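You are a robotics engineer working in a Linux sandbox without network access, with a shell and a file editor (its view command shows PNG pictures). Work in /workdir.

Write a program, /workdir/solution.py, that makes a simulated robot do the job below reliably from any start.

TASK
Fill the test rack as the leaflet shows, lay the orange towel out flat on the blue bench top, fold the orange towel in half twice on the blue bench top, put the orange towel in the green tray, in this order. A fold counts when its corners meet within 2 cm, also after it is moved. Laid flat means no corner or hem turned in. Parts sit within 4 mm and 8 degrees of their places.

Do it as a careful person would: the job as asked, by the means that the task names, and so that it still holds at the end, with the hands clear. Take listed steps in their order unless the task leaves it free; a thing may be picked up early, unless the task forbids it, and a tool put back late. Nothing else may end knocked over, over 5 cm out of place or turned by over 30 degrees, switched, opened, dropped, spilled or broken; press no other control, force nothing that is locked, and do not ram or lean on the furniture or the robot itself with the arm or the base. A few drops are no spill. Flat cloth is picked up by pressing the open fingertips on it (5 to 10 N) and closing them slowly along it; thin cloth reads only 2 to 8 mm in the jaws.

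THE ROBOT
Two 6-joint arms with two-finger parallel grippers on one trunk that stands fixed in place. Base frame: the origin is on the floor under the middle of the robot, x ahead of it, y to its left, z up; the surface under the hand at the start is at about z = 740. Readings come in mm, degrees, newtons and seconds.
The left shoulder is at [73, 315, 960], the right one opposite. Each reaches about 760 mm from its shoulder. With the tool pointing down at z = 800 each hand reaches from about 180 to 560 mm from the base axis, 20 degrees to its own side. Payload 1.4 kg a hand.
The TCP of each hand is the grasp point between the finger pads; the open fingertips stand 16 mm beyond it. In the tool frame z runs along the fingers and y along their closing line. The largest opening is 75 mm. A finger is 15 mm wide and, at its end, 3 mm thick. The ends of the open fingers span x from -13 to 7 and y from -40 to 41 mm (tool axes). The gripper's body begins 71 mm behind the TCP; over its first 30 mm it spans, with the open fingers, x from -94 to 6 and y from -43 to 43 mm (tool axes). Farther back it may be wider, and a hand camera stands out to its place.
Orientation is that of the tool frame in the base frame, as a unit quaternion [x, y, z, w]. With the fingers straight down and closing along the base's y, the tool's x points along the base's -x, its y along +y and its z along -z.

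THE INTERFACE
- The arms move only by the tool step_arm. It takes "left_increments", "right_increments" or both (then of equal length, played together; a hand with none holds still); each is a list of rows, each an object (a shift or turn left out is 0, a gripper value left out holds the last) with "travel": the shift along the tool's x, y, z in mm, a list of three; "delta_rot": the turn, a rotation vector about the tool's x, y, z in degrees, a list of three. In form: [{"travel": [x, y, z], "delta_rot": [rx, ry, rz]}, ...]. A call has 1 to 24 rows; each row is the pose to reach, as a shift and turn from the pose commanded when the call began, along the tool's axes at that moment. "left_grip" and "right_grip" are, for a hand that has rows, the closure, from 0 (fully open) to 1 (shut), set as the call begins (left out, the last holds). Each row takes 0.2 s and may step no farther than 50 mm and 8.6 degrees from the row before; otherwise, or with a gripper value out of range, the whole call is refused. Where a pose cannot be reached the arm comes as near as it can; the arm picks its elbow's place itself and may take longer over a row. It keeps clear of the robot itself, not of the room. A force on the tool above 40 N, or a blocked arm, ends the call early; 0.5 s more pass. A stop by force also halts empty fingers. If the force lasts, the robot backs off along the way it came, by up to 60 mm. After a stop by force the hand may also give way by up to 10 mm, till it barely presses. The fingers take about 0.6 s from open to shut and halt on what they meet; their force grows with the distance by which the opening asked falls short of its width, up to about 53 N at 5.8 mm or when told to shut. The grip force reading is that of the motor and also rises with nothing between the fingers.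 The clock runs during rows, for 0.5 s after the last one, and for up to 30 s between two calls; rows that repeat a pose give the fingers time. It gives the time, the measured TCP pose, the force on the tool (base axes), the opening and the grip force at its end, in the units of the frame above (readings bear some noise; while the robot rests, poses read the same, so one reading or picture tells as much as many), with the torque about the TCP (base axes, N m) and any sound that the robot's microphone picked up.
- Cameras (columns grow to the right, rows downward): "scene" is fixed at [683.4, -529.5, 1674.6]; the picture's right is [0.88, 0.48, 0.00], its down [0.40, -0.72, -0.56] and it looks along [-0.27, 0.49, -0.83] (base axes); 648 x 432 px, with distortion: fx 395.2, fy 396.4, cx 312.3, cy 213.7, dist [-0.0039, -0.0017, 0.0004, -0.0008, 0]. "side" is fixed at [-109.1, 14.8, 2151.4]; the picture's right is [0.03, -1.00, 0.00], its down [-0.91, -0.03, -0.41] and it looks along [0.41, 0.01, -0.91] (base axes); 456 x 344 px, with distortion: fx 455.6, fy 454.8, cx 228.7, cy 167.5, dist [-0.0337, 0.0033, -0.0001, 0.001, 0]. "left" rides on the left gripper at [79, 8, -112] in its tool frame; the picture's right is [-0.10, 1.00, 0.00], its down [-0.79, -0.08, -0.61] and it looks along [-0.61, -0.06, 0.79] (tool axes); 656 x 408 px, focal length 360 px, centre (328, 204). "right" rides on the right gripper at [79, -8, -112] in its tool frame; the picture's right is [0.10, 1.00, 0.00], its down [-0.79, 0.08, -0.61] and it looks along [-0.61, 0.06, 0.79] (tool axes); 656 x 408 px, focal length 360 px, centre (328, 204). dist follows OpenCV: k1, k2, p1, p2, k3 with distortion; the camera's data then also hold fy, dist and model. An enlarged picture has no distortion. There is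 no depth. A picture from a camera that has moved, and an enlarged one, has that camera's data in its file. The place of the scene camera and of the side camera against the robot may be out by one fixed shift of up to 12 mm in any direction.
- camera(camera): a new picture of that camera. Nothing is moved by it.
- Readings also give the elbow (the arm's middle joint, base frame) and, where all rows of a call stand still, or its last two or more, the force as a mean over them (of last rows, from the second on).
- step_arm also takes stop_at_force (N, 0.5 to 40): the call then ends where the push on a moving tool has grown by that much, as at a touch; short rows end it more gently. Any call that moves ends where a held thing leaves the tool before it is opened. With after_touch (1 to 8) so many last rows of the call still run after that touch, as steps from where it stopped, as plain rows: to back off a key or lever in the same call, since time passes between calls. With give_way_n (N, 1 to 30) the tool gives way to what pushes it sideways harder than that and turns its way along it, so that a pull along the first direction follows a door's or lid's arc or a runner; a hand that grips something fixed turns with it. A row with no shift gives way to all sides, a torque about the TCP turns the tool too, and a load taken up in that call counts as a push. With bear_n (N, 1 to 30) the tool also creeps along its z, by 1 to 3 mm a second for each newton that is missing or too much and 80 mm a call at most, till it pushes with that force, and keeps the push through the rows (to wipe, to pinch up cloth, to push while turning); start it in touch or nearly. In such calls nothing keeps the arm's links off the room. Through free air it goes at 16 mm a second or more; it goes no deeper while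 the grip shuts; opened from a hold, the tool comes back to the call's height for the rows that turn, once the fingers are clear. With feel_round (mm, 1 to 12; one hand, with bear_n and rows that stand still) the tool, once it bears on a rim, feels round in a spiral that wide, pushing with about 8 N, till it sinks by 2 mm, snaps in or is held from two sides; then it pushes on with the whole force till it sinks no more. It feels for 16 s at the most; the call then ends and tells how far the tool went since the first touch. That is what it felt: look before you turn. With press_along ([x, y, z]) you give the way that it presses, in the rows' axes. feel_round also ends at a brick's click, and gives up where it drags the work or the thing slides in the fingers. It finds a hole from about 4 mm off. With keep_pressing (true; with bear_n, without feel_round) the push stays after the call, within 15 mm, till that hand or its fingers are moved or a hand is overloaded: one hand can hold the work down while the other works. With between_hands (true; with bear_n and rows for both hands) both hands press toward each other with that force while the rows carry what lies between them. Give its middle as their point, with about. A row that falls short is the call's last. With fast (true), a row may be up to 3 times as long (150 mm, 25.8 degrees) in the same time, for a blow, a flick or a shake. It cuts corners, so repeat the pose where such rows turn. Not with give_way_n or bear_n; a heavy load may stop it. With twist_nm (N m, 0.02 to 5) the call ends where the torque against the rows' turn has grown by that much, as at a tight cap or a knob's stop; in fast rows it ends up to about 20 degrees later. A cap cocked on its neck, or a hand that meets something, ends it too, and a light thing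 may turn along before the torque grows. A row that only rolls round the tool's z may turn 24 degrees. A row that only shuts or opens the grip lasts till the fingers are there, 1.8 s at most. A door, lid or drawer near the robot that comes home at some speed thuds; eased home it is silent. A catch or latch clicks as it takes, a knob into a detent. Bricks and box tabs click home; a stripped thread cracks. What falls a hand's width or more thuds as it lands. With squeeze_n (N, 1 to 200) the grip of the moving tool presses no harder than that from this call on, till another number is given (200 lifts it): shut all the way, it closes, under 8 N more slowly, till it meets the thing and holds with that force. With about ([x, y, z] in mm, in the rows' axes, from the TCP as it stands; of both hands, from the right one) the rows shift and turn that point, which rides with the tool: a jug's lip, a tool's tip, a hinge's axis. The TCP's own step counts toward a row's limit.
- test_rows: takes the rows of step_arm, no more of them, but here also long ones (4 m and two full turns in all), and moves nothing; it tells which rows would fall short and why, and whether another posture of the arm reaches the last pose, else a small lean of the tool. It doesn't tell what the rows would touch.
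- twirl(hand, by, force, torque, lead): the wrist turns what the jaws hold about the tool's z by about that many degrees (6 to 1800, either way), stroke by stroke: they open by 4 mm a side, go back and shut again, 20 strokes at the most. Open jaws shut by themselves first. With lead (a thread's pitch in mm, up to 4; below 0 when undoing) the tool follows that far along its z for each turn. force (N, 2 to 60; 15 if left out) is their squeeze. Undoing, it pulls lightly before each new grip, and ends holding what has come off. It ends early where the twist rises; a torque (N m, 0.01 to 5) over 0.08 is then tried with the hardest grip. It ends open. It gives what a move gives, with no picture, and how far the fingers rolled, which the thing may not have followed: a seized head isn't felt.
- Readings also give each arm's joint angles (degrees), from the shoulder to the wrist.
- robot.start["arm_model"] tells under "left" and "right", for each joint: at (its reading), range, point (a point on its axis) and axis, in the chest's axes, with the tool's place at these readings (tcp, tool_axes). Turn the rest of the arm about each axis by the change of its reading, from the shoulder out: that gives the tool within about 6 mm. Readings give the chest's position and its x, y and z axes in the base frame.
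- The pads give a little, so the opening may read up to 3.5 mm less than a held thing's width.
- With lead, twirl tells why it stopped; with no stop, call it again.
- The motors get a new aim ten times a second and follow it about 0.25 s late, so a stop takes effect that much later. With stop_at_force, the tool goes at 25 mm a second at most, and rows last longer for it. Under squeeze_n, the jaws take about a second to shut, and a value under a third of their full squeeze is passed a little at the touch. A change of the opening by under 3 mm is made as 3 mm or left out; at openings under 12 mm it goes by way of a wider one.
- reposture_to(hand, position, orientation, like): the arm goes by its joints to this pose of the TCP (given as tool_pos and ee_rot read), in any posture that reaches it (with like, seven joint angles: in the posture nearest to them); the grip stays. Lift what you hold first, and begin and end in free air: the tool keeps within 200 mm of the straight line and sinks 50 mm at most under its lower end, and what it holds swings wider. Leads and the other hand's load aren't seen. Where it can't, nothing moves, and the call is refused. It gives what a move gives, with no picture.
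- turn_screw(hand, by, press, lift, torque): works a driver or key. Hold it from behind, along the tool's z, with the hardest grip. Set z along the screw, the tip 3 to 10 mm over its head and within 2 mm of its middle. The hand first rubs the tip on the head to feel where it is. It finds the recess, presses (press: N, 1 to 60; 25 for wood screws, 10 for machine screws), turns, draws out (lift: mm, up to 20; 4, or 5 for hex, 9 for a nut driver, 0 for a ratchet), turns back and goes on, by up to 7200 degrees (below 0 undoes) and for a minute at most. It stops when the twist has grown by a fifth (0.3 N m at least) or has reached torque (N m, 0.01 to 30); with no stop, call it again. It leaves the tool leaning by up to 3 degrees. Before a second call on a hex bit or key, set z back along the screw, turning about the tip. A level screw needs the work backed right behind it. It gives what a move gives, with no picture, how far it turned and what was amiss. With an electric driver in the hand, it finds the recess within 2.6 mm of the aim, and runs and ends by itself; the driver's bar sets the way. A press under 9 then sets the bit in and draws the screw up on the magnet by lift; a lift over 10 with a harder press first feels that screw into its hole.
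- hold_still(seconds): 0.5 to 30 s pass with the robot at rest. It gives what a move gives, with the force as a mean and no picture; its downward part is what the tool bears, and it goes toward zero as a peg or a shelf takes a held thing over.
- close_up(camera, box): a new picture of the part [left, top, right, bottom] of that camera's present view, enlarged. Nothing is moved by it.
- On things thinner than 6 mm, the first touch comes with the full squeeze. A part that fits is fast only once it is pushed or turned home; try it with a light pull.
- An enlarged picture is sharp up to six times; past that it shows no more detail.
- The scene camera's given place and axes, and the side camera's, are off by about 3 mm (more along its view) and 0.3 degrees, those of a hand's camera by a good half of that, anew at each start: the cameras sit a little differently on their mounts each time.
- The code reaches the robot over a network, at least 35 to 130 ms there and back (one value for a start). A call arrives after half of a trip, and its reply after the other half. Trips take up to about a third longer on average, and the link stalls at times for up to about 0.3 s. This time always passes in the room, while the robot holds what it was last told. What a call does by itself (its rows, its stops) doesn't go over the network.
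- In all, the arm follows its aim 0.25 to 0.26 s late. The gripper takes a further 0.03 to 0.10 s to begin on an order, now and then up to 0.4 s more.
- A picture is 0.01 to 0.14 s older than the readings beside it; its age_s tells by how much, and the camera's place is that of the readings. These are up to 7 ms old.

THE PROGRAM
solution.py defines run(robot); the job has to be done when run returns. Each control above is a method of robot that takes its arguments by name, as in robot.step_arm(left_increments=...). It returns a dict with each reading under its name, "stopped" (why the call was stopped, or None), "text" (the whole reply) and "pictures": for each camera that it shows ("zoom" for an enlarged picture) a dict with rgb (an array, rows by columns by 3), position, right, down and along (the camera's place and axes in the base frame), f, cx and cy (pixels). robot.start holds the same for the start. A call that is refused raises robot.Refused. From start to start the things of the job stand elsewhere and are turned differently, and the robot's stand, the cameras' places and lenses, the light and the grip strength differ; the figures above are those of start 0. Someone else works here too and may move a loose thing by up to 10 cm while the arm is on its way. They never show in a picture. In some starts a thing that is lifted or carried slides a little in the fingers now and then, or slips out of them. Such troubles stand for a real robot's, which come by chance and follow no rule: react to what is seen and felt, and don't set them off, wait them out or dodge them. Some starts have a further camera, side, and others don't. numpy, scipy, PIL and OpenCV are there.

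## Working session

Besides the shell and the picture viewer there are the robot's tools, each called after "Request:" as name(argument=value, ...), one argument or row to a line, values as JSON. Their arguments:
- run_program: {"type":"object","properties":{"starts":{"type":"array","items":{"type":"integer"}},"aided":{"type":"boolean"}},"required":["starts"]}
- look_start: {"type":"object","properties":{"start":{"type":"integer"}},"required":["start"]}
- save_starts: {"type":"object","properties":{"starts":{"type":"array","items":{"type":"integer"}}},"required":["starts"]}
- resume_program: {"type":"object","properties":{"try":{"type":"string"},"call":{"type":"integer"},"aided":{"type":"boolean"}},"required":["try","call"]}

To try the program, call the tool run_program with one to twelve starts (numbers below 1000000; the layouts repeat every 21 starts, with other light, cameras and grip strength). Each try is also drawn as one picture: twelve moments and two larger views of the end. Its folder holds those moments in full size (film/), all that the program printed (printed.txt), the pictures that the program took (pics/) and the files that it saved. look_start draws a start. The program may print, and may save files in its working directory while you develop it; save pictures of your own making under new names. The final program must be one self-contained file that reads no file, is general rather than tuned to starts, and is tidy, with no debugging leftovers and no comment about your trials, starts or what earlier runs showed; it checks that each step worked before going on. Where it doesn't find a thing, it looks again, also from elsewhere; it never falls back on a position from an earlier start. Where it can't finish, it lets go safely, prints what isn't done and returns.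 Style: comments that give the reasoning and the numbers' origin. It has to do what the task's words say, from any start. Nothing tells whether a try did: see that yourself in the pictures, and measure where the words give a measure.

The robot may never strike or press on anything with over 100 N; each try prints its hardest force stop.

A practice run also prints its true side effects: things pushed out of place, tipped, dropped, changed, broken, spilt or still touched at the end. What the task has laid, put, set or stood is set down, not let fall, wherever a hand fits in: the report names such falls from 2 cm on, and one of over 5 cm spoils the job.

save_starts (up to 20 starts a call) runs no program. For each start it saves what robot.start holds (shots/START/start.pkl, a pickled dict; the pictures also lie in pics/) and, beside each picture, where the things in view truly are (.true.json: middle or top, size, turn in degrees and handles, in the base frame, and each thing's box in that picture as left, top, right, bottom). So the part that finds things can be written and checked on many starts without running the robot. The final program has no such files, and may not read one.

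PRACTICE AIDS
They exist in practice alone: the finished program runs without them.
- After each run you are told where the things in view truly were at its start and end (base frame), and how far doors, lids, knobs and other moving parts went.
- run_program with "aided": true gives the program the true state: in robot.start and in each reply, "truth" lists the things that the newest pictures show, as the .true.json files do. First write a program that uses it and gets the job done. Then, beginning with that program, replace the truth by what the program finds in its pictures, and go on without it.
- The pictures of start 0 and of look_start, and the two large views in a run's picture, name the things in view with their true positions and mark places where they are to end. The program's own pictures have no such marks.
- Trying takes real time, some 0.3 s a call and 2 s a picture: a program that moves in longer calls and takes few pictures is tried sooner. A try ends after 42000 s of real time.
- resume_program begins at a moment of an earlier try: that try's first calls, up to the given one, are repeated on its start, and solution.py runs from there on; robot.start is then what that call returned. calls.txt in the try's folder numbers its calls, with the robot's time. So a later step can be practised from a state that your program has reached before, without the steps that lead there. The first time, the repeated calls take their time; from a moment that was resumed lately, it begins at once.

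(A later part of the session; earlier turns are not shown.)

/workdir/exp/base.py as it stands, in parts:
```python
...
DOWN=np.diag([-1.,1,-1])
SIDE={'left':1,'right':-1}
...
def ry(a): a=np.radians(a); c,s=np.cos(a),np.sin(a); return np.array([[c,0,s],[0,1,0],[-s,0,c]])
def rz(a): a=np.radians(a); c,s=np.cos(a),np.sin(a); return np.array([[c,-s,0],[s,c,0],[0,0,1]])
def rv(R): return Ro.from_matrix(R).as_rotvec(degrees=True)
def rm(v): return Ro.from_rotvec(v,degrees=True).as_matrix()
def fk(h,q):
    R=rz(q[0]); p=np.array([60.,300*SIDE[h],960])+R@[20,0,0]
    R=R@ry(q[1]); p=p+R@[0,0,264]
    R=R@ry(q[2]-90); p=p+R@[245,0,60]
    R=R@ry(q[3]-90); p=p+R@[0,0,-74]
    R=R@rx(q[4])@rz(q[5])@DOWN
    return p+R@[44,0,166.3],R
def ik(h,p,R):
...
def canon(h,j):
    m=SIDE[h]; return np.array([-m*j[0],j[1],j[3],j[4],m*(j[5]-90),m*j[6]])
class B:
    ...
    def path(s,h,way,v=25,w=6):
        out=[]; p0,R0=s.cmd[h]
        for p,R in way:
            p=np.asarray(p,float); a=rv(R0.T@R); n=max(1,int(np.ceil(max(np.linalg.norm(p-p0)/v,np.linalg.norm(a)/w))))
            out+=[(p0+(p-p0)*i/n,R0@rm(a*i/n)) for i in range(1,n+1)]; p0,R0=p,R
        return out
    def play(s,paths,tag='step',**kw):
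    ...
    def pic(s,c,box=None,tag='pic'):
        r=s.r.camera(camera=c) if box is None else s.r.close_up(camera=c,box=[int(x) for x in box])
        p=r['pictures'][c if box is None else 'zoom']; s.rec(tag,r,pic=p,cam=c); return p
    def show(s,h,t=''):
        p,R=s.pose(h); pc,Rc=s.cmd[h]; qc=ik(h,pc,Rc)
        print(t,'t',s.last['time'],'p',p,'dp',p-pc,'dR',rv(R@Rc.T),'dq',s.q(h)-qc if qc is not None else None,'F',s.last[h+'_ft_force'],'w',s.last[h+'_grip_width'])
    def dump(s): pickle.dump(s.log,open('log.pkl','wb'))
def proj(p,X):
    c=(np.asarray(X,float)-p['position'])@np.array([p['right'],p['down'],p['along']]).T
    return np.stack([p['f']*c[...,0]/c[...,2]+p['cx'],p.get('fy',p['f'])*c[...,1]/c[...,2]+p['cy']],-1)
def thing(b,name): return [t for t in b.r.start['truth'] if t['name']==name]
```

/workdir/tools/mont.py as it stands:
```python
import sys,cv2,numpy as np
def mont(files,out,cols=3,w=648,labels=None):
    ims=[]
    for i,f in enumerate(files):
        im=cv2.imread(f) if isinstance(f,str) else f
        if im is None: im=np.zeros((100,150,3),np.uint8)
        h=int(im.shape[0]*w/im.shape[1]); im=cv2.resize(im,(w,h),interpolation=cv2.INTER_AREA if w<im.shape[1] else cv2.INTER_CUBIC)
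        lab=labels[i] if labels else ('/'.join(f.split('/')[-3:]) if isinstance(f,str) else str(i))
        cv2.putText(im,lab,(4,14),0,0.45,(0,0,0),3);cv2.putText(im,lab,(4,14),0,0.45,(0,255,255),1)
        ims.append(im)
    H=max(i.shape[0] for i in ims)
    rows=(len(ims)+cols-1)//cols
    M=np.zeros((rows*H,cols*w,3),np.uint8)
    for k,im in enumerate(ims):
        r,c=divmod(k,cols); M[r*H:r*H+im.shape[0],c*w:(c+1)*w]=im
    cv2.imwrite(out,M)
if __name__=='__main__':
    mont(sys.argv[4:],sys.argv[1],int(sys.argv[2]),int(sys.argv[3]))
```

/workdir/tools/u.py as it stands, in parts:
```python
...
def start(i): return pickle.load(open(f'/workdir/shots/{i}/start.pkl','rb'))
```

View /workdir/v/a.png

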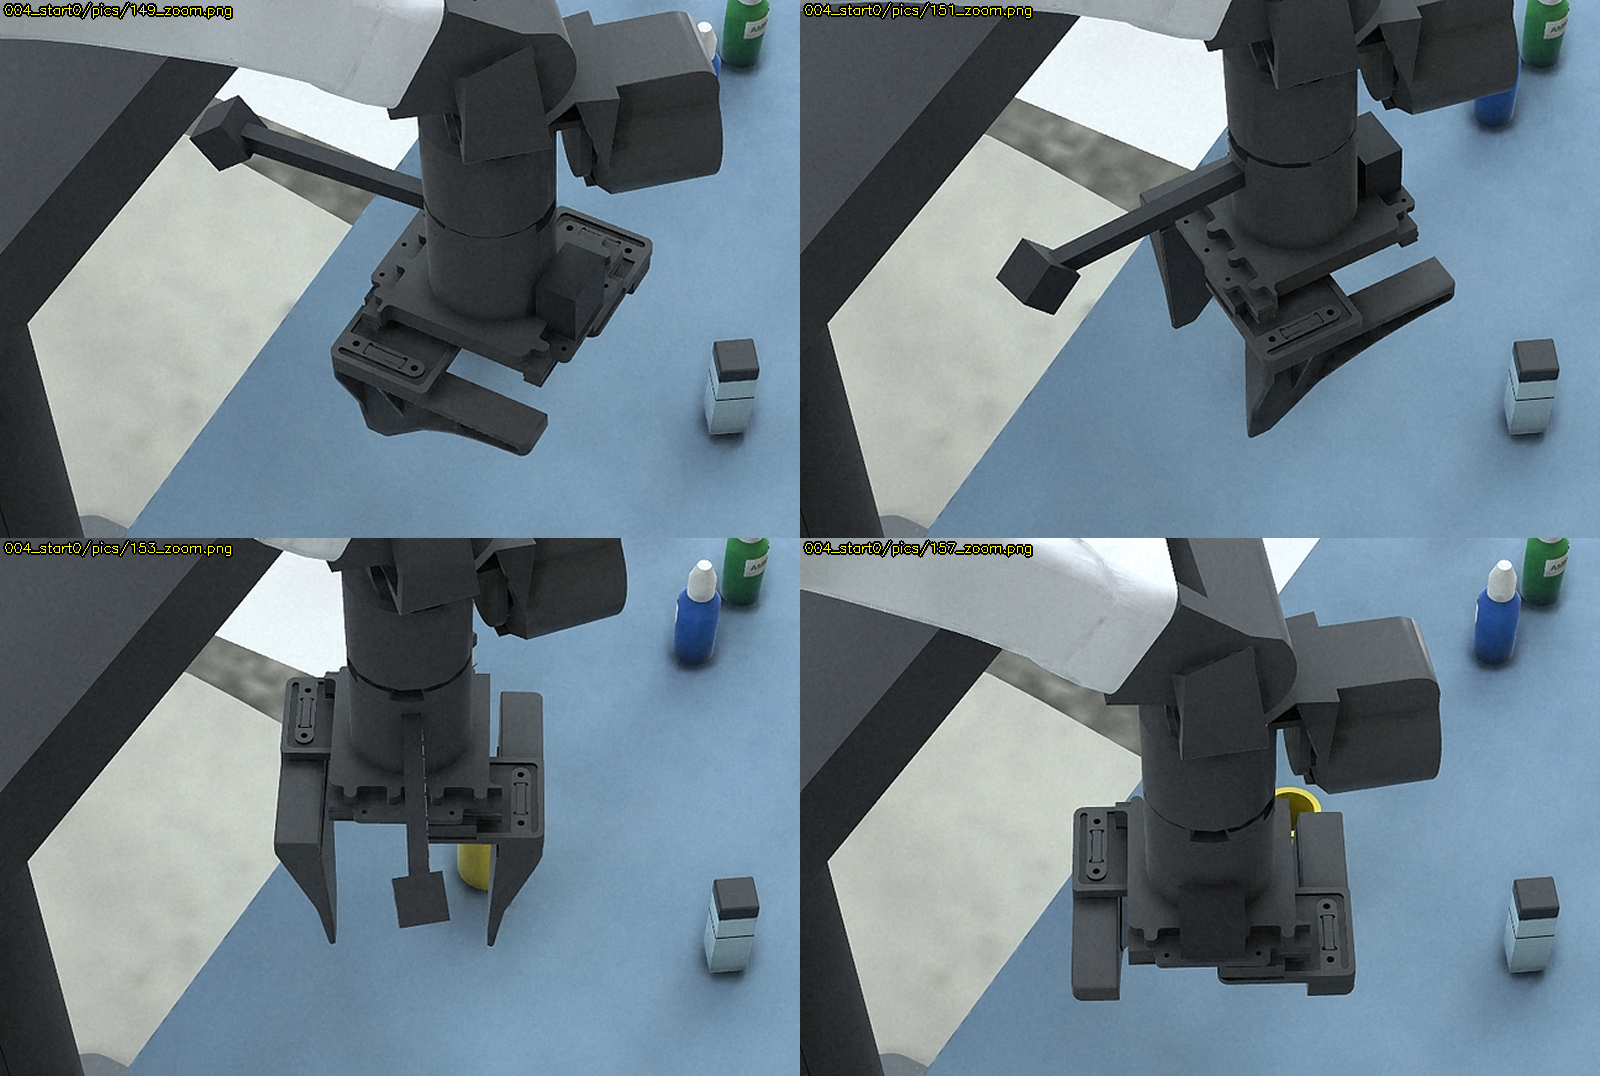

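```bash
cd /workdir
cat > exp/rackfit.py <<'E'
RINGS=[(22,69),(22,25),(22,-19)]; SQ=[(-22,69),(-22,25),(-22,-19)]; CUP=(0,-68)
def rack_edges(ring=18.5,sq=11.,cup=17.75):
    P=[];N=[];K=[]
    for k,(c,r) in enumerate([(c,ring) for c in RINGS]+[(CUP,cup)]):
        for a in np.arange(0,2*np.pi,np.pi/16):
            n=np.array([np.cos(a),np.sin(a)]); P.append(c+r*n); N.append(-n); K.append(k)
    for n in np.array([[1,0],[0,1],[-1,0],[0,-1.]]):
        t=np.array([-n[1],n[0]])
        for k,c in enumerate(SQ):
            for u in np.linspace(-8,8,6): P.append(c+sq*n+u*t); N.append(-n); K.append(4+k)
        half=abs(t@[43,93])
        for u in np.arange(-half+4,half-3,5.): P.append(n*[43,93]+u*t); N.append(n); K.append(7)
    z=np.zeros((len(P),1)); return np.hstack([P,z]),np.hstack([N,z]),np.array(K)
def samp(im,uv): 
    uv=uv.astype(np.float32); return cv2.remap(im,uv[...,0],uv[...,1],cv2.INTER_LINEAR,borderMode=cv2.BORDER_REPLICATE)
def camR(p): return np.array([p['right'],p['down'],p['along']]).T
def withpose(p,pos,R): return dict(p,position=pos,right=R[:,0],down=R[:,1],along=R[:,2])
def fit_rack(p,c,reach=(14,8,4,3),edges=None,dbg=None):
    P,N,K=edges or rack_edges(); P=P+c
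    W=cv2.GaussianBlur(p['rgb'].min(2).astype(np.float32),(0,0),0.8)
    H,Wd=W.shape
    for r in reach:
        uv=proj(p,P); T=proj(p,P+0.5*np.cross(N,[0,0,1]))-uv; n=np.stack([-T[:,1],T[:,0]],1); n/=np.linalg.norm(n,axis=1)[:,None]
        n*=np.sign(((proj(p,P+0.5*N)-uv)*n).sum(1))[:,None]
        s=np.arange(-r-1,r+1.01,.5); prof=samp(W,uv[:,None]+s[None,:,None]*n[:,None])
        g=prof[:,:-2]-prof[:,2:]; 
        gw=g*np.exp(-.5*(s[1:-1]/r/1.2)**2)
        j=gw[:,1:-1].argmax(1)+1; i=np.arange(len(j)); a,b,d=g[i,j-1],g[i,j],g[i,j+1]
        off=s[1:-1][j]+np.clip(.25*(a-d)/np.minimum(a-2*b+d,-1e-3),-.5,.5)
        bright=samp(W,(uv+(off[:,None]-2.5)*n)[:,None])[:,0]; dark=samp(W,(uv+(off[:,None]+2.5)*n)[:,None])[:,0]
        top=np.percentile(bright,80)
        ok=(b>4)&(bright>.8*top)&(uv>3).all(1)&(uv<[Wd-4,H-4]).all(1)
        tgt=uv+off[:,None]*n
        for it in range(6):
            R=camR(p); pos=p['position']
            def res(x): return ((proj(withpose(p,c+rm(x[3:])@(pos-c)+x[:3],rm(x[3:])@R),P[ok])-tgt[ok])*n[ok]).sum(1)
            e=res(np.zeros(6)); J=np.stack([(res(v*.01)-e)/.01 for v in np.eye(6)],1)
            sc=max(1.5*np.median(abs(e)),.25)*1.5; w=1/(1+(e/sc)**2)**2
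            A=J.T@(J*w[:,None]); x=-np.linalg.solve(A+1e-3*np.eye(6),J.T@(w*e))
            p=withpose(p,c+rm(x[3:])@(pos-c)+x[:3],rm(x[3:])@R)
    e=res(x)
    if dbg is not None: dbg.update(e=e,K=K[ok],tgt=tgt[ok],A=A,scale=np.linalg.norm(proj(p,P+N)-proj(p,P),axis=1)[ok])
    return p,(abs(e)<1).sum(),np.median(abs(e))
def coarse_rack(p,c,span=90):
    res=1.5; xs=np.arange(-43-span,43+span,res); ys=np.arange(-93-span,93+span,res)
    X,Y=np.meshgrid(xs,ys,indexing='ij'); W=p['rgb'].min(2).astype(np.float32)
    im=samp(W,proj(p,np.stack([X,Y,0*X],-1)+c))
    best=None
    for yaw in range(-10,11,2):
        x,y=np.meshgrid(np.arange(-54,55,res),np.arange(-102,103,res),indexing='ij'); a=np.radians(yaw)
        u,v=x*np.cos(a)+y*np.sin(a),-x*np.sin(a)+y*np.cos(a)
        t=(abs(u)<43)&(abs(v)<93)
        for q in RINGS+[CUP]: t&=np.hypot(u-q[0],v-q[1])>18
        for q in SQ: t&=np.maximum(abs(u-q[0]),abs(v-q[1]))>11
        m=cv2.matchTemplate(im,t.astype(np.float32),cv2.TM_CCOEFF_NORMED); _,s,_,l=cv2.minMaxLoc(m)
        if best is None or s>best[0]: best=(s,yaw,np.array([xs[l[1]]+54,ys[l[0]]+102,0]))
    s,yaw,d=best; R=rz(-yaw)
    return withpose(p,c+R@(p['position']-c-d),R@camR(p)),s
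E
cat > tools/a1.py <<'E'
import sys; sys.path.insert(0,'tools')
exec(open('exp/base.py').read()); exec(open('exp/rackfit.py').read())
from mont import mont
L=pickle.load(open('runs/004_start0/log.pkl','rb')); c=np.array([345,-330,768.])
ims=[];out=[];EK=[]
for l in L:
    if l['tag']!='cal': continue
    p=l['pic']; q,s=coarse_rack(p,c); d={}; q,n,m=fit_rack(q,c,dbg=d)
    pr=np.array(l['read']['right_tool_pos']); Rr=Ro.from_quat(l['read']['right_ee_rot']).as_matrix()
    D=camR(q)@camR(p).T; pt=q['position']+D@(pr-p['position'])
    qq=canon('right',l['read']['right_joint angles'])
    print(round(s,2),n,round(m,2),'q',qq,'dp',pt-pr,'dR',rv(D),'tool',Rr.T@rv(D),'dq',ik('right',pt,D@Rr)-qq)
    out.append((qq,pr,Rr,pt,D@Rr,d['A'],l['cmd']['right'],l['read'])); EK.append(np.c_[d['K'],d['e']/d['scale']])
    im=p['rgb'][:,:,::-1].copy()
    for u in proj(q,rack_edges()[0]+c): cv2.circle(im,tuple(np.int32(u*16)),16,(0,0,255),-1,16,4)
    ims.append(im)
EK=np.vstack(EK); print([round(np.median(EK[EK[:,0]==k,1]),2) for k in range(8)])
mont(ims[:6],'v/a.png',3,656); pickle.dump(out,open('v/cal1.pkl','wb'))
E
python3 tools/a1.py | sed 's/ \+/ /g'
```

```text
0.71 233 0.16 q [ 11.9 16.6 100.1 64.3 -0.4 -12.4] dp [0.4 1.4 3. ] dR [-1.9 -1.8 -1.1] tool [ 1.8 -1.8 1.1] dq [ 1.1 -1.2 0.6 -0.6 -2.2 -2.2]
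0.78 271 0.21 q [ 14.4 9.8 113.1 60.5 -18.9 -54.5] dp [3. 2.6 3. ] dR [-1.5 -2.5 -0.7] tool [-0.2 -2.6 1.4] dq [ 1.4 -0.9 0.3 -0.5 -1.9 -2.4]
0.78 240 0.22 q [ 0.5 25.6 95.8 68.5 -8.1 39.8] dp [1. 2.3 3.4] dR [-2. -1.9 -0.5] tool [ 2.6 -0.1 1.1] dq [ 1.1 -1.4 1.2 -1.3 -1.7 -1.9]
0.78 265 0.2 q [ 5.9 -6.8 121.6 58.4 -9.2 -89.6] dp [ 3.5 -0.1 2.4] dR [-2.1 -1.8 -1.3] tool [-1.4 -2.4 1.2] dq [ 1.6 -0.7 0.2 -0.5 -2.6 -2.6]
0.76 271 0.18 q [ 6.5 9.2 123.6 40.3 -16.3 -19.2] dp [0.8 2.6 3.6] dR [-1.5 -2.2 -1.3] tool [ 1.3 -2.1 1.6] dq [ 1.4 -1.4 0.8 -0.6 -2.1 -2.6]
0.85 282 0.31 q [-20.7 28.2 93.2 72.5 13.8 3.1] dp [ 0.5 -0.2 -0.3] dR [-2.6 -0.5 -0.2] tool [ 2.2 -1.4 0.4] dq [ 0.9 -1.4 1.3 -1.6 -2. -1.6]
0.9 288 0.24 q [ -1.4 23.3 97.1 69.9 -7.4 -19.6] dp [2.6 1.8 0.9] dR [-2.2 -1.9 -0.7] tool [ 1.3 -2.4 1.3] dq [ 1.2 -1.3 1. -1.4 -1.9 -2.2]
0.82 270 0.15 q [-8.9 25.2 97.4 68.9 6. 79. ] dp [ 0.3 -1.3 3.6] dR [-2.4 -0.6 -0.3] tool [1.4 1.9 0.7] dq [ 0.8 -0.9 0.5 -0.6 -2.1 -1.6]
0.89 275 0.21 q [ -8.9 25.9 97. 69.3 1.4 -19.6] dp [2.5 1.8 0.2] dR [-2.5 -1.3 -0.3] tool [ 1.5 -2.3 0.7] dq [ 1.3 -1.1 1. -1.5 -1.9 -2. ]
0.71 232 0.16 q [ -7.3 25.9 110.4 49.6 9.9 66.3] dp [-1.5 -1.2 3.3] dR [-2.4 -0.5 -0.7] tool [1.7 1.7 0.8] dq [ 0.8 -1.3 1. -0.7 -2.1 -1.8]
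0.72 224 0.14 q [-18.9 22.8 109.4 55.5 5.7 -42.7] dp [ 2.7 -0.2 -0.2] dR [-2.6 -0.7 -0.4] tool [ 0.5 -2.6 0.5] dq [ 1.1 -1.1 0.8 -1.4 -2. -1.7]
0.77 252 0.18 q [ -5.2 23.4 103.8 62.7 -5.6 -49.6] dp [3.3 0.7 0.8] dR [-2.5 -2.1 -0.6] tool [-0.3 -3.1 1.2] dq [ 1.2 -1.5 1.1 -1.6 -2. -2.2]
0.72 225 0.15 q [ -4. 9.3 128.2 38.1 10.7 83.3] dp [-2.5 -1.8 4.1] dR [-2.1 -0.4 -1. ] tool [0.9 2.1 0.7] dq [ 1. -1.4 0.8 -0.2 -2.3 -1.8]
0.77 240 0.17 q [ 0.2 9.4 118.9 50.4 2.9 81.8] dp [-1.5 -2.2 4.7] dR [-1.8 -0.9 -1.1] tool [1.2 1.6 1. ] dq [ 0.6 -1.3 0.6 -0.4 -1.9 -1.7]
0.9 260 0.19 q [-15.6 4.6 110.2 67.4 7.2 9.5] dp [-1.5 -0.3 1.4] dR [-2.2 -0.9 -0.5] tool [ 2.1 -1.2 0.4] dq [ 0.9 -1.8 1.3 -1.1 -1.8 -1.4]
0.81 261 0.17 q [ 1.6 27.8 99.1 67.4 -3.1 40. ] dp [-0.3 0.2 2.7] dR [-1.9 -2.4 -0.6] tool [ 2.8 -0.6 1.2] dq [ 0.7 -2.1 2.1 -2.1 -1.6 -1.8]
0.84 241 0.17 q [ 12.7 -7.6 124.9 53.1 -14.3 70.2] dp [-4.2 0. 6.4] dR [-1.3 -2.1 -1.5] tool [2. 1.4 1.6] dq [ 1.4 -1.9 0.8 0. -2.3 -2.7]
0.82 253 0.16 q [ 7.4 27.7 109.1 56. -7.7 77.6] dp [1.7 1.2 5.3] dR [-2. -1.8 -0.4] tool [1.8 1.7 1. ] dq [ 1.2 -1.1 0.6 -0.8 -1.8 -1.9]
0.85 261 0.21 q [ 0.7 -3. 121.1 54.7 -3.4 76.8] dp [-3.2 -0.6 4.9] dR [-1.5 -1.5 -0.9] tool [1.7 1.3 0.8] dq [ 0.9 -1.9 1.1 -0.4 -1.7 -1.6]
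0.73 217 0.26 q [ -9.8 16.3 123.3 33.4 12.4 51.5] dp [-2.6 -0.1 4. ] dR [-2.1 -0.2 -1. ] tool [1.9 1.2 0.6] dq [ 1. -1.5 0.9 -0.3 -2.3 -1.8]
0.84 269 0.18 q [-29.1 -1.6 122.4 55.8 17. 30. ] dp [-3.8 -0.2 1.6] dR [-2. 0.3 -0.8] tool [2.1 0.2 0.4] dq [ 0.7 -1.7 1. -0.4 -2. -1.5]
0.85 261 0.19 q [-20.8 18.3 113.3 52.6 14.1 9.1] dp [-1.7 -1. 1.3] dR [-2.2 -0.4 -0.8] tool [ 2.1 -1. 0.7] dq [ 0.6 -1.6 1.3 -1.1 -1.9 -1.6]
0.83 282 0.24 q [ 7. 9.5 104.8 71.4 -10.7 -55.7] dp [4. 1.4 2. ] dR [-1.9 -2.3 -0.7] tool [-0.3 -2.7 1.2] dq [ 1.2 -1. 0.3 -0.9 -2. -2.2]
0.88 260 0.21 q [ -0.2 3.3 114.3 59.5 -6.2 11.3] dp [-1.2 2.5 3.4] dR [-2. -1.6 -0.9] tool [ 2.3 -1. 0.9] dq [ 1.6 -1.6 1. -0.6 -2.1 -2.3]
0.92 274 0.23 q [-11.8 8.3 104.2 69.6 1.7 -10.7] dp [-0. -0.2 1.5] dR [-2.1 -1.3 -0.5] tool [ 1.4 -2. 0.5] dq [ 0.9 -1.7 1.1 -1.1 -1.7 -1.2]
[np.float64(-0.15), np.float64(-0.14), np.float64(-0.19), np.float64(-0.06), np.float64(-0.19), np.float64(-0.2), np.float64(-0.23), np.float64(-0.04)]
```

View /workdir/v/a.png

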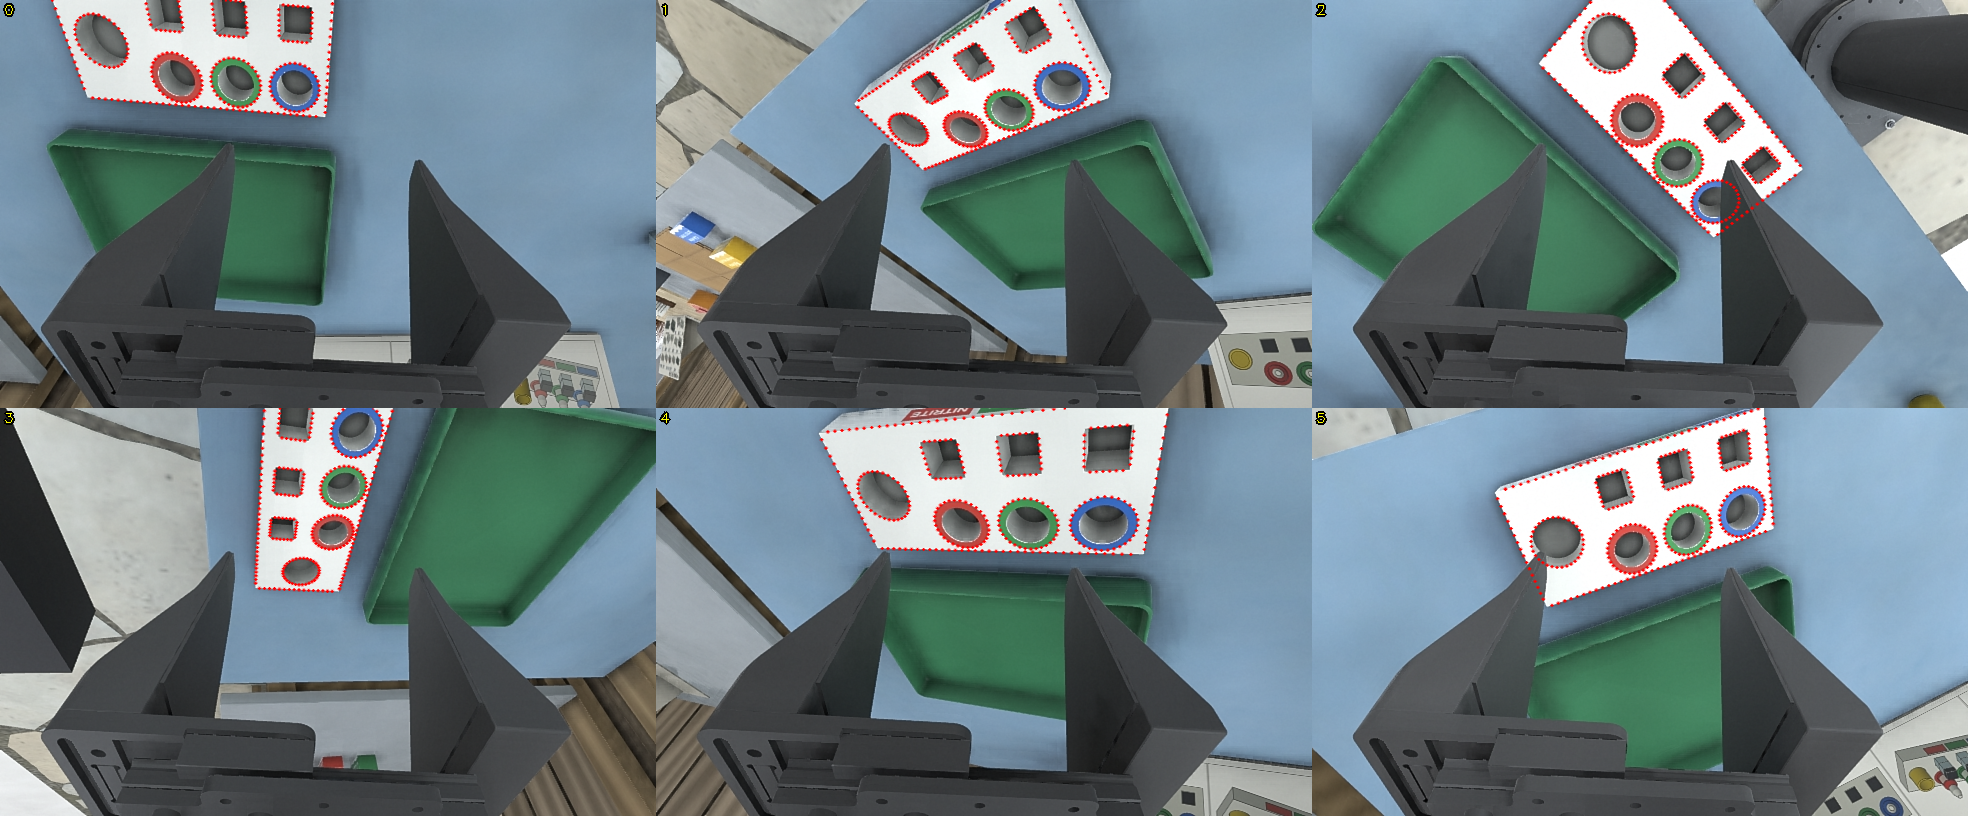

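```bash
cd /workdir; cat > tools/a2.py <<'E'
exec(open('exp/base.py').read())
from scipy.optimize import least_squares
np.set_printoptions(precision=2)
O=pickle.load(open('v/cal1.pkl','rb')); h='right'
def feats(o):
    q=ik(h,o[1],o[2]); qc=ik(h,*o[6]); a=np.radians(q)
    g3=np.sin(np.radians(q[1]+q[2]+q[3]-180)); g2=np.sin(np.radians(q[1]+q[2]-13.8)); g1=np.sin(a[1])
    return q,np.clip((qc-q)/[.3,1,.7,.6,.5,.6],-1,1),g1,g2,g3
F=[feats(o) for o in O]
def mk(mode):
    def res(x):
        out=[]
        for o,(q,s,g1,g2,g3) in zip(O,F):
            d=x[:6].copy()
            if 'g' in mode: d+=[0,x[12]*g1+x[13]*g2,x[14]*g2,x[15]*g3,x[16]*np.sin(np.radians(q[4])),0]
            if 'b' in mode: d+=x[17:23]*s
            if 'k' in mode: d+=x[23:29]*(q-[0,15,110,60,0,0])/57.3
            p,R=fk(h,q+d); p=p+R@x[6:9]; R=R@rm(x[9:12])
            if 't' in mode: p=p+x[29:32]; R=rm([0,0,0])@R
            out.append(np.r_[p-o[3],rv(R@o[4].T)*3])
        return np.r_[np.ravel(out),x[6:9]*.2,x[9:12]*1,x*.02]
    r=least_squares(res,np.zeros(32)); e=r.fun[:6*len(O)].reshape(-1,6)/[1,1,1,3,3,3]
    print(mode,'rms',np.sqrt((e**2).mean(0)),'\n  off',r.x[:6],'cam',r.x[6:12],'g',r.x[12:17],'b',r.x[17:23],'k',r.x[23:29],'t',r.x[29:])
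    return e
for m in ('','g','b','k','t','gb','gbt','gbk'): e=mk(m)
# force reading -> stiffness
L=pickle.load(open('runs/004_start0/log.pkl','rb'))
T=[];D=[]
for l in L[:125]:
    if l['tag']!='step': continue
    r=l['read']; p=np.array(r['right_tool_pos']); R=Ro.from_quat(r['right_ee_rot']).as_matrix(); q=ik(h,p,R)
    J=np.array([np.r_[(fk(h,q+v*.01)[0]-p)/1000,np.radians(rv(fk(h,q+v*.01)[1]@R.T))] for v in np.eye(6)])/np.radians(.01)
    T.append(J@np.r_[r['right_ft_force'],r['right_moment']]); D.append(np.radians(q-ik(h,*l['cmd'][h])))
T=np.array(T);D=np.array(D)
for j in range(6):
    c=np.polyfit(D[:,j],T[:,j],1); print(j,c,np.std(T[:,j]-np.polyval(c,D[:,j])),np.degrees(np.std(D[:,j])))
E
python3 tools/a2.py
```

```text
 rms [0.93 0.56 0.82 0.17 0.28 0.19] 
  off [ 0.97 -0.82  1.57 -2.09 -2.2  -1.88] cam [ 0.54  1.3  -5.54 -0.25 -0.16 -0.04] g [0. 0. 0. 0. 0.] b [0. 0. 0. 0. 0. 0.] k [0. 0. 0. 0. 0. 0.] t [0. 0. 0.]
g rms [0.7  0.56 0.44 0.17 0.22 0.19] 
  off [ 0.96  0.21 -0.2  -1.64 -2.19 -1.88] cam [ 0.53  1.45 -3.97 -0.23 -0.17 -0.04] g [ 0.71 -1.44  1.64 -1.53 -0.47] b [0. 0. 0. 0. 0. 0.] k [0. 0. 0. 0. 0. 0.] t [0. 0. 0.]
b rms [0.88 0.47 0.78 0.16 0.27 0.1 ] 
  off [ 0.96 -0.73  1.58 -2.15 -2.18 -1.89] cam [ 0.71  1.21 -6.09 -0.23 -0.21 -0.04] g [-0.  0.  0. -0. -0.] b [-0.14 -0.02 -0.04 -0.09 -0.06 -0.08] k [0. 0. 0. 0. 0. 0.] t [0. 0. 0.]
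k rms [0.94 0.58 0.63 0.18 0.28 0.18] 
  off [ 0.97 -0.92  1.32 -1.74 -2.18 -1.89] cam [ 0.55  1.25 -4.06 -0.23 -0.18 -0.04] g [-0.  0. -0. -0.  0.] b [ 0. -0.  0. -0. -0.  0.] k [-0.11  0.5   0.22 -0.24 -0.51  0.01] t [0. 0. 0.]
t rms [0.72 0.63 0.6  0.15 0.28 0.19] 
  off [ 0.66 -0.6   0.44 -1.23 -2.23 -1.59] cam [ 0.37  1.65 -4.96 -0.28 -0.15 -0.05] g [ 0.  0. -0.  0.  0.] b [ 0.  0.  0. -0.  0. -0.] k [-0. -0.  0. -0.  0. -0.] t [-2.57  1.73 -2.92]
gb rms [0.56 0.46 0.46 0.17 0.22 0.1 ] 
  off [ 0.94  1.26 -0.62 -1.9  -2.17 -1.87] cam [ 0.65  1.39 -5.35 -0.21 -0.21 -0.04] g [ 0.67 -2.41  2.26 -1.46 -0.47] b [-0.14 -0.08 -0.08 -0.06 -0.04 -0.09] k [0. 0. 0. 0. 0. 0.] t [0. 0. 0.]
gbt rms [0.42 0.4  0.43 0.14 0.22 0.09] 
  off [ 0.58  1.72 -1.17 -1.81 -2.2  -1.53] cam [ 0.65  1.56 -3.95 -0.24 -0.19 -0.05] g [ 0.28 -2.3   2.2  -1.4  -0.32] b [-0.16 -0.06 -0.05 -0.07 -0.05 -0.1 ] k [ 0.  0. -0.  0.  0. -0.] t [-2.3   2.11  1.34]
gbk rms [0.55 0.42 0.46 0.16 0.2  0.1 ] 
  off [ 0.93  3.37 -0.62 -1.96 -2.16 -1.86] cam [ 0.61  1.46 -5.58 -0.19 -0.19 -0.04] g [-3.24 -3.62  2.33 -1.84 -7.42] b [-0.16 -0.08 -0.08 -0.04 -0.05 -0.12] k [ 0.16  3.33 -0.61 -0.29  7.03  0.03] t [0. 0. 0.]
0 [30.22 -0.01] 0.16871839287210677 0.3355328981423571
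1 [-7.92  0.09] 0.47766983452662554 0.8383846467587542
2 [106.12   0.13] 0.7222745889657866 0.6384430132069161
3 [-37.33   0.24] 0.8865741017989225 0.49034239558124576
4 [-8.1   0.06] 0.13676189881268694 0.3827981463126713
5 [ 5.33 -0.01] 0.09307344169623026 0.5080031933775201
```

```bash
cd /workdir
cat > exp/tw.py <<'E'
LO=np.array([-140,-80,20,-85,-80,-114.]); HI=np.array([140,112,170,85,80,114.])
def okq(q): return q is not None and (q>LO).all() and (q<HI).all()
def lean(h,p,yaw,t0=0):
    d=np.asarray(p[:2])-[60,300*SIDE[h]]; a=np.degrees(np.arctan2(d[1],d[0]))
    for t in np.arange(t0,100,1.):
        R=rz(a)@ry(-t)@rz(yaw-a)@DOWN
        if okq(ik(h,p,R)): return R
    print('UNREACH',h,p,yaw); return R
def rad(h,p): return np.degrees(np.arctan2(p[1]-300*SIDE[h],p[0]-60))
class T(B):
    def __init__(s,robot):
        B.__init__(s,robot); s.yaw={h:0. for h in SIDE}
    def mv(s,v=30,hold=0,kw={},**goals):
        paths={}
        n=1
        for h,(p,yaw) in goals.items():
            p=np.asarray(p,float); n=max(n,np.linalg.norm(p-s.cmd[h][0])/v,np.linalg.norm(rv(lean(h,p,yaw)@s.cmd[h][1].T))/5)
        n=int(np.ceil(n))
        for h,(p,yaw) in goals.items():
            p=np.asarray(p,float); p0=s.cmd[h][0]; y0=s.yaw[h]
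            way=[(p0+(p-p0)*i/n,lean(h,p0+(p-p0)*i/n,y0+(yaw-y0)*i/n)) for i in range(1,n+1)]
            P=s.path(h,way,48,8.3); paths[h]=P+[P[-1]]*hold; s.yaw[h]=yaw
        return s.play(paths,**kw)
    def grip(s,h,g,n=2,**kw): return s.play({h:[s.cmd[h]]*n},**{h+'_grip':g},**kw)
    def towel(s):
        for l in s.log[::-1]:
            for t in l['truth'] or []:
                if t['name']=='orange towel': return t
        return thing(s,'orange towel')[0]
    def look(s,tag,c=None,size=330):
        c=np.array(s.towel()['centre'] if c is None else c)
        for cam in ('scene','side'):
            sc=s.cams[cam]; u=proj(sc,c); w=size*sc['f']/np.linalg.norm(c-sc['position']); H,W=sc['rgb'].shape[:2]
            s.pic(cam,[max(0,u[0]-w*1.2),max(0,u[1]-w*.85),min(W,u[0]+w*1.2),min(H,u[1]+w*.85)],tag=tag)
        t=s.towel(); print(tag,s.last['time'],np.int32(t['own_corners']).tolist(),t['lies_open'],'wall',int(time.time()-s.t0))
def clear(b):
    bench=np.array(thing(b,'blue bench top')[0]['top'])
    items={tuple(t['centre']):t for t in b.r.start['truth'] if t['name'].startswith('sample') or 'bottle' in t['name']}
    h='left'; k=0
    for c,t in sorted(items.items(),key=lambda a:-a[0][1]):
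        c=np.array(c); yaw=rad(h,c)
        if 'vial' in t['name']: yaw=yaw+(t['yaw']-yaw+45)%90-45
        b.mv(left=([c[0],c[1],860],yaw),v=45,kw=dict(left_grip=0.25)); b.mv(left=([c[0],c[1],778],yaw),hold=1); b.grip(h,1,3)
        b.mv(left=([c[0],c[1],880],yaw),v=45)
        d=[bench[0]-420,bench[1]+560]
        b.mv(left=([max(d[0],150),d[1]+130,880],rad(h,d)),v=45); b.grip(h,0.25,1)
E
cat > exp/e2.py <<'E'
def run(robot):
    b=T(robot); b.cams=robot.start['pictures']; b.t0=time.time()
    try:
        clear(b); print('cleared',b.n,b.last['time'],time.time()-b.t0)
        bench=np.array(thing(b,'blue bench top')[0]['top'])
        b.mv(right=([250,-330,980],0),v=45)
        b.look('heap')
        h='left'; c=np.array(b.towel()['own_corners']); c=c[3]; m=np.array(b.towel()['centre']); c=c+(m-c)/np.linalg.norm(m-c)*25
        yaw=rad(h,c)
        b.mv(left=([c[0],c[1],860],yaw),v=45,kw=dict(left_grip=0.3)); b.pic(h)
        b.mv(left=([c[0],c[1],740],yaw),v=20,hold=2); b.show(h,'press'); b.pic(h)
        b.grip(h,1,5); b.show(h,'shut'); b.pic(h)
        b.mv(left=([c[0],c[1],900],yaw)); b.show(h,'lift'); b.look('lift1')
        b.mv(left=([480,150,1200],-20),hold=3); b.show(h,'lift'); b.look('hang',[480,150,1000])
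        b.mv(left=([480,150,1200],70),hold=3); b.look('hang2',[480,150,1000])
        b.mv(left=([480,150,1200],-20),hold=3)
        b.mv(left=([bench[0]-150,bench[1]-50,1170],-30),hold=3)
        b.mv(left=([bench[0]-150,bench[1]+100,950],-10),v=20); b.look('lay1')
        b.mv(left=([bench[0]-150,bench[1]+330,775],0),v=20); b.look('lay2')
        b.grip(h,0.3,4); b.mv(left=([bench[0]-250,bench[1]+400,950],0)); b.look('laid')
    finally: b.dump()
E
cat exp/base.py exp/tw.py exp/e2.py > solution.py
```

```text
(no output)
```

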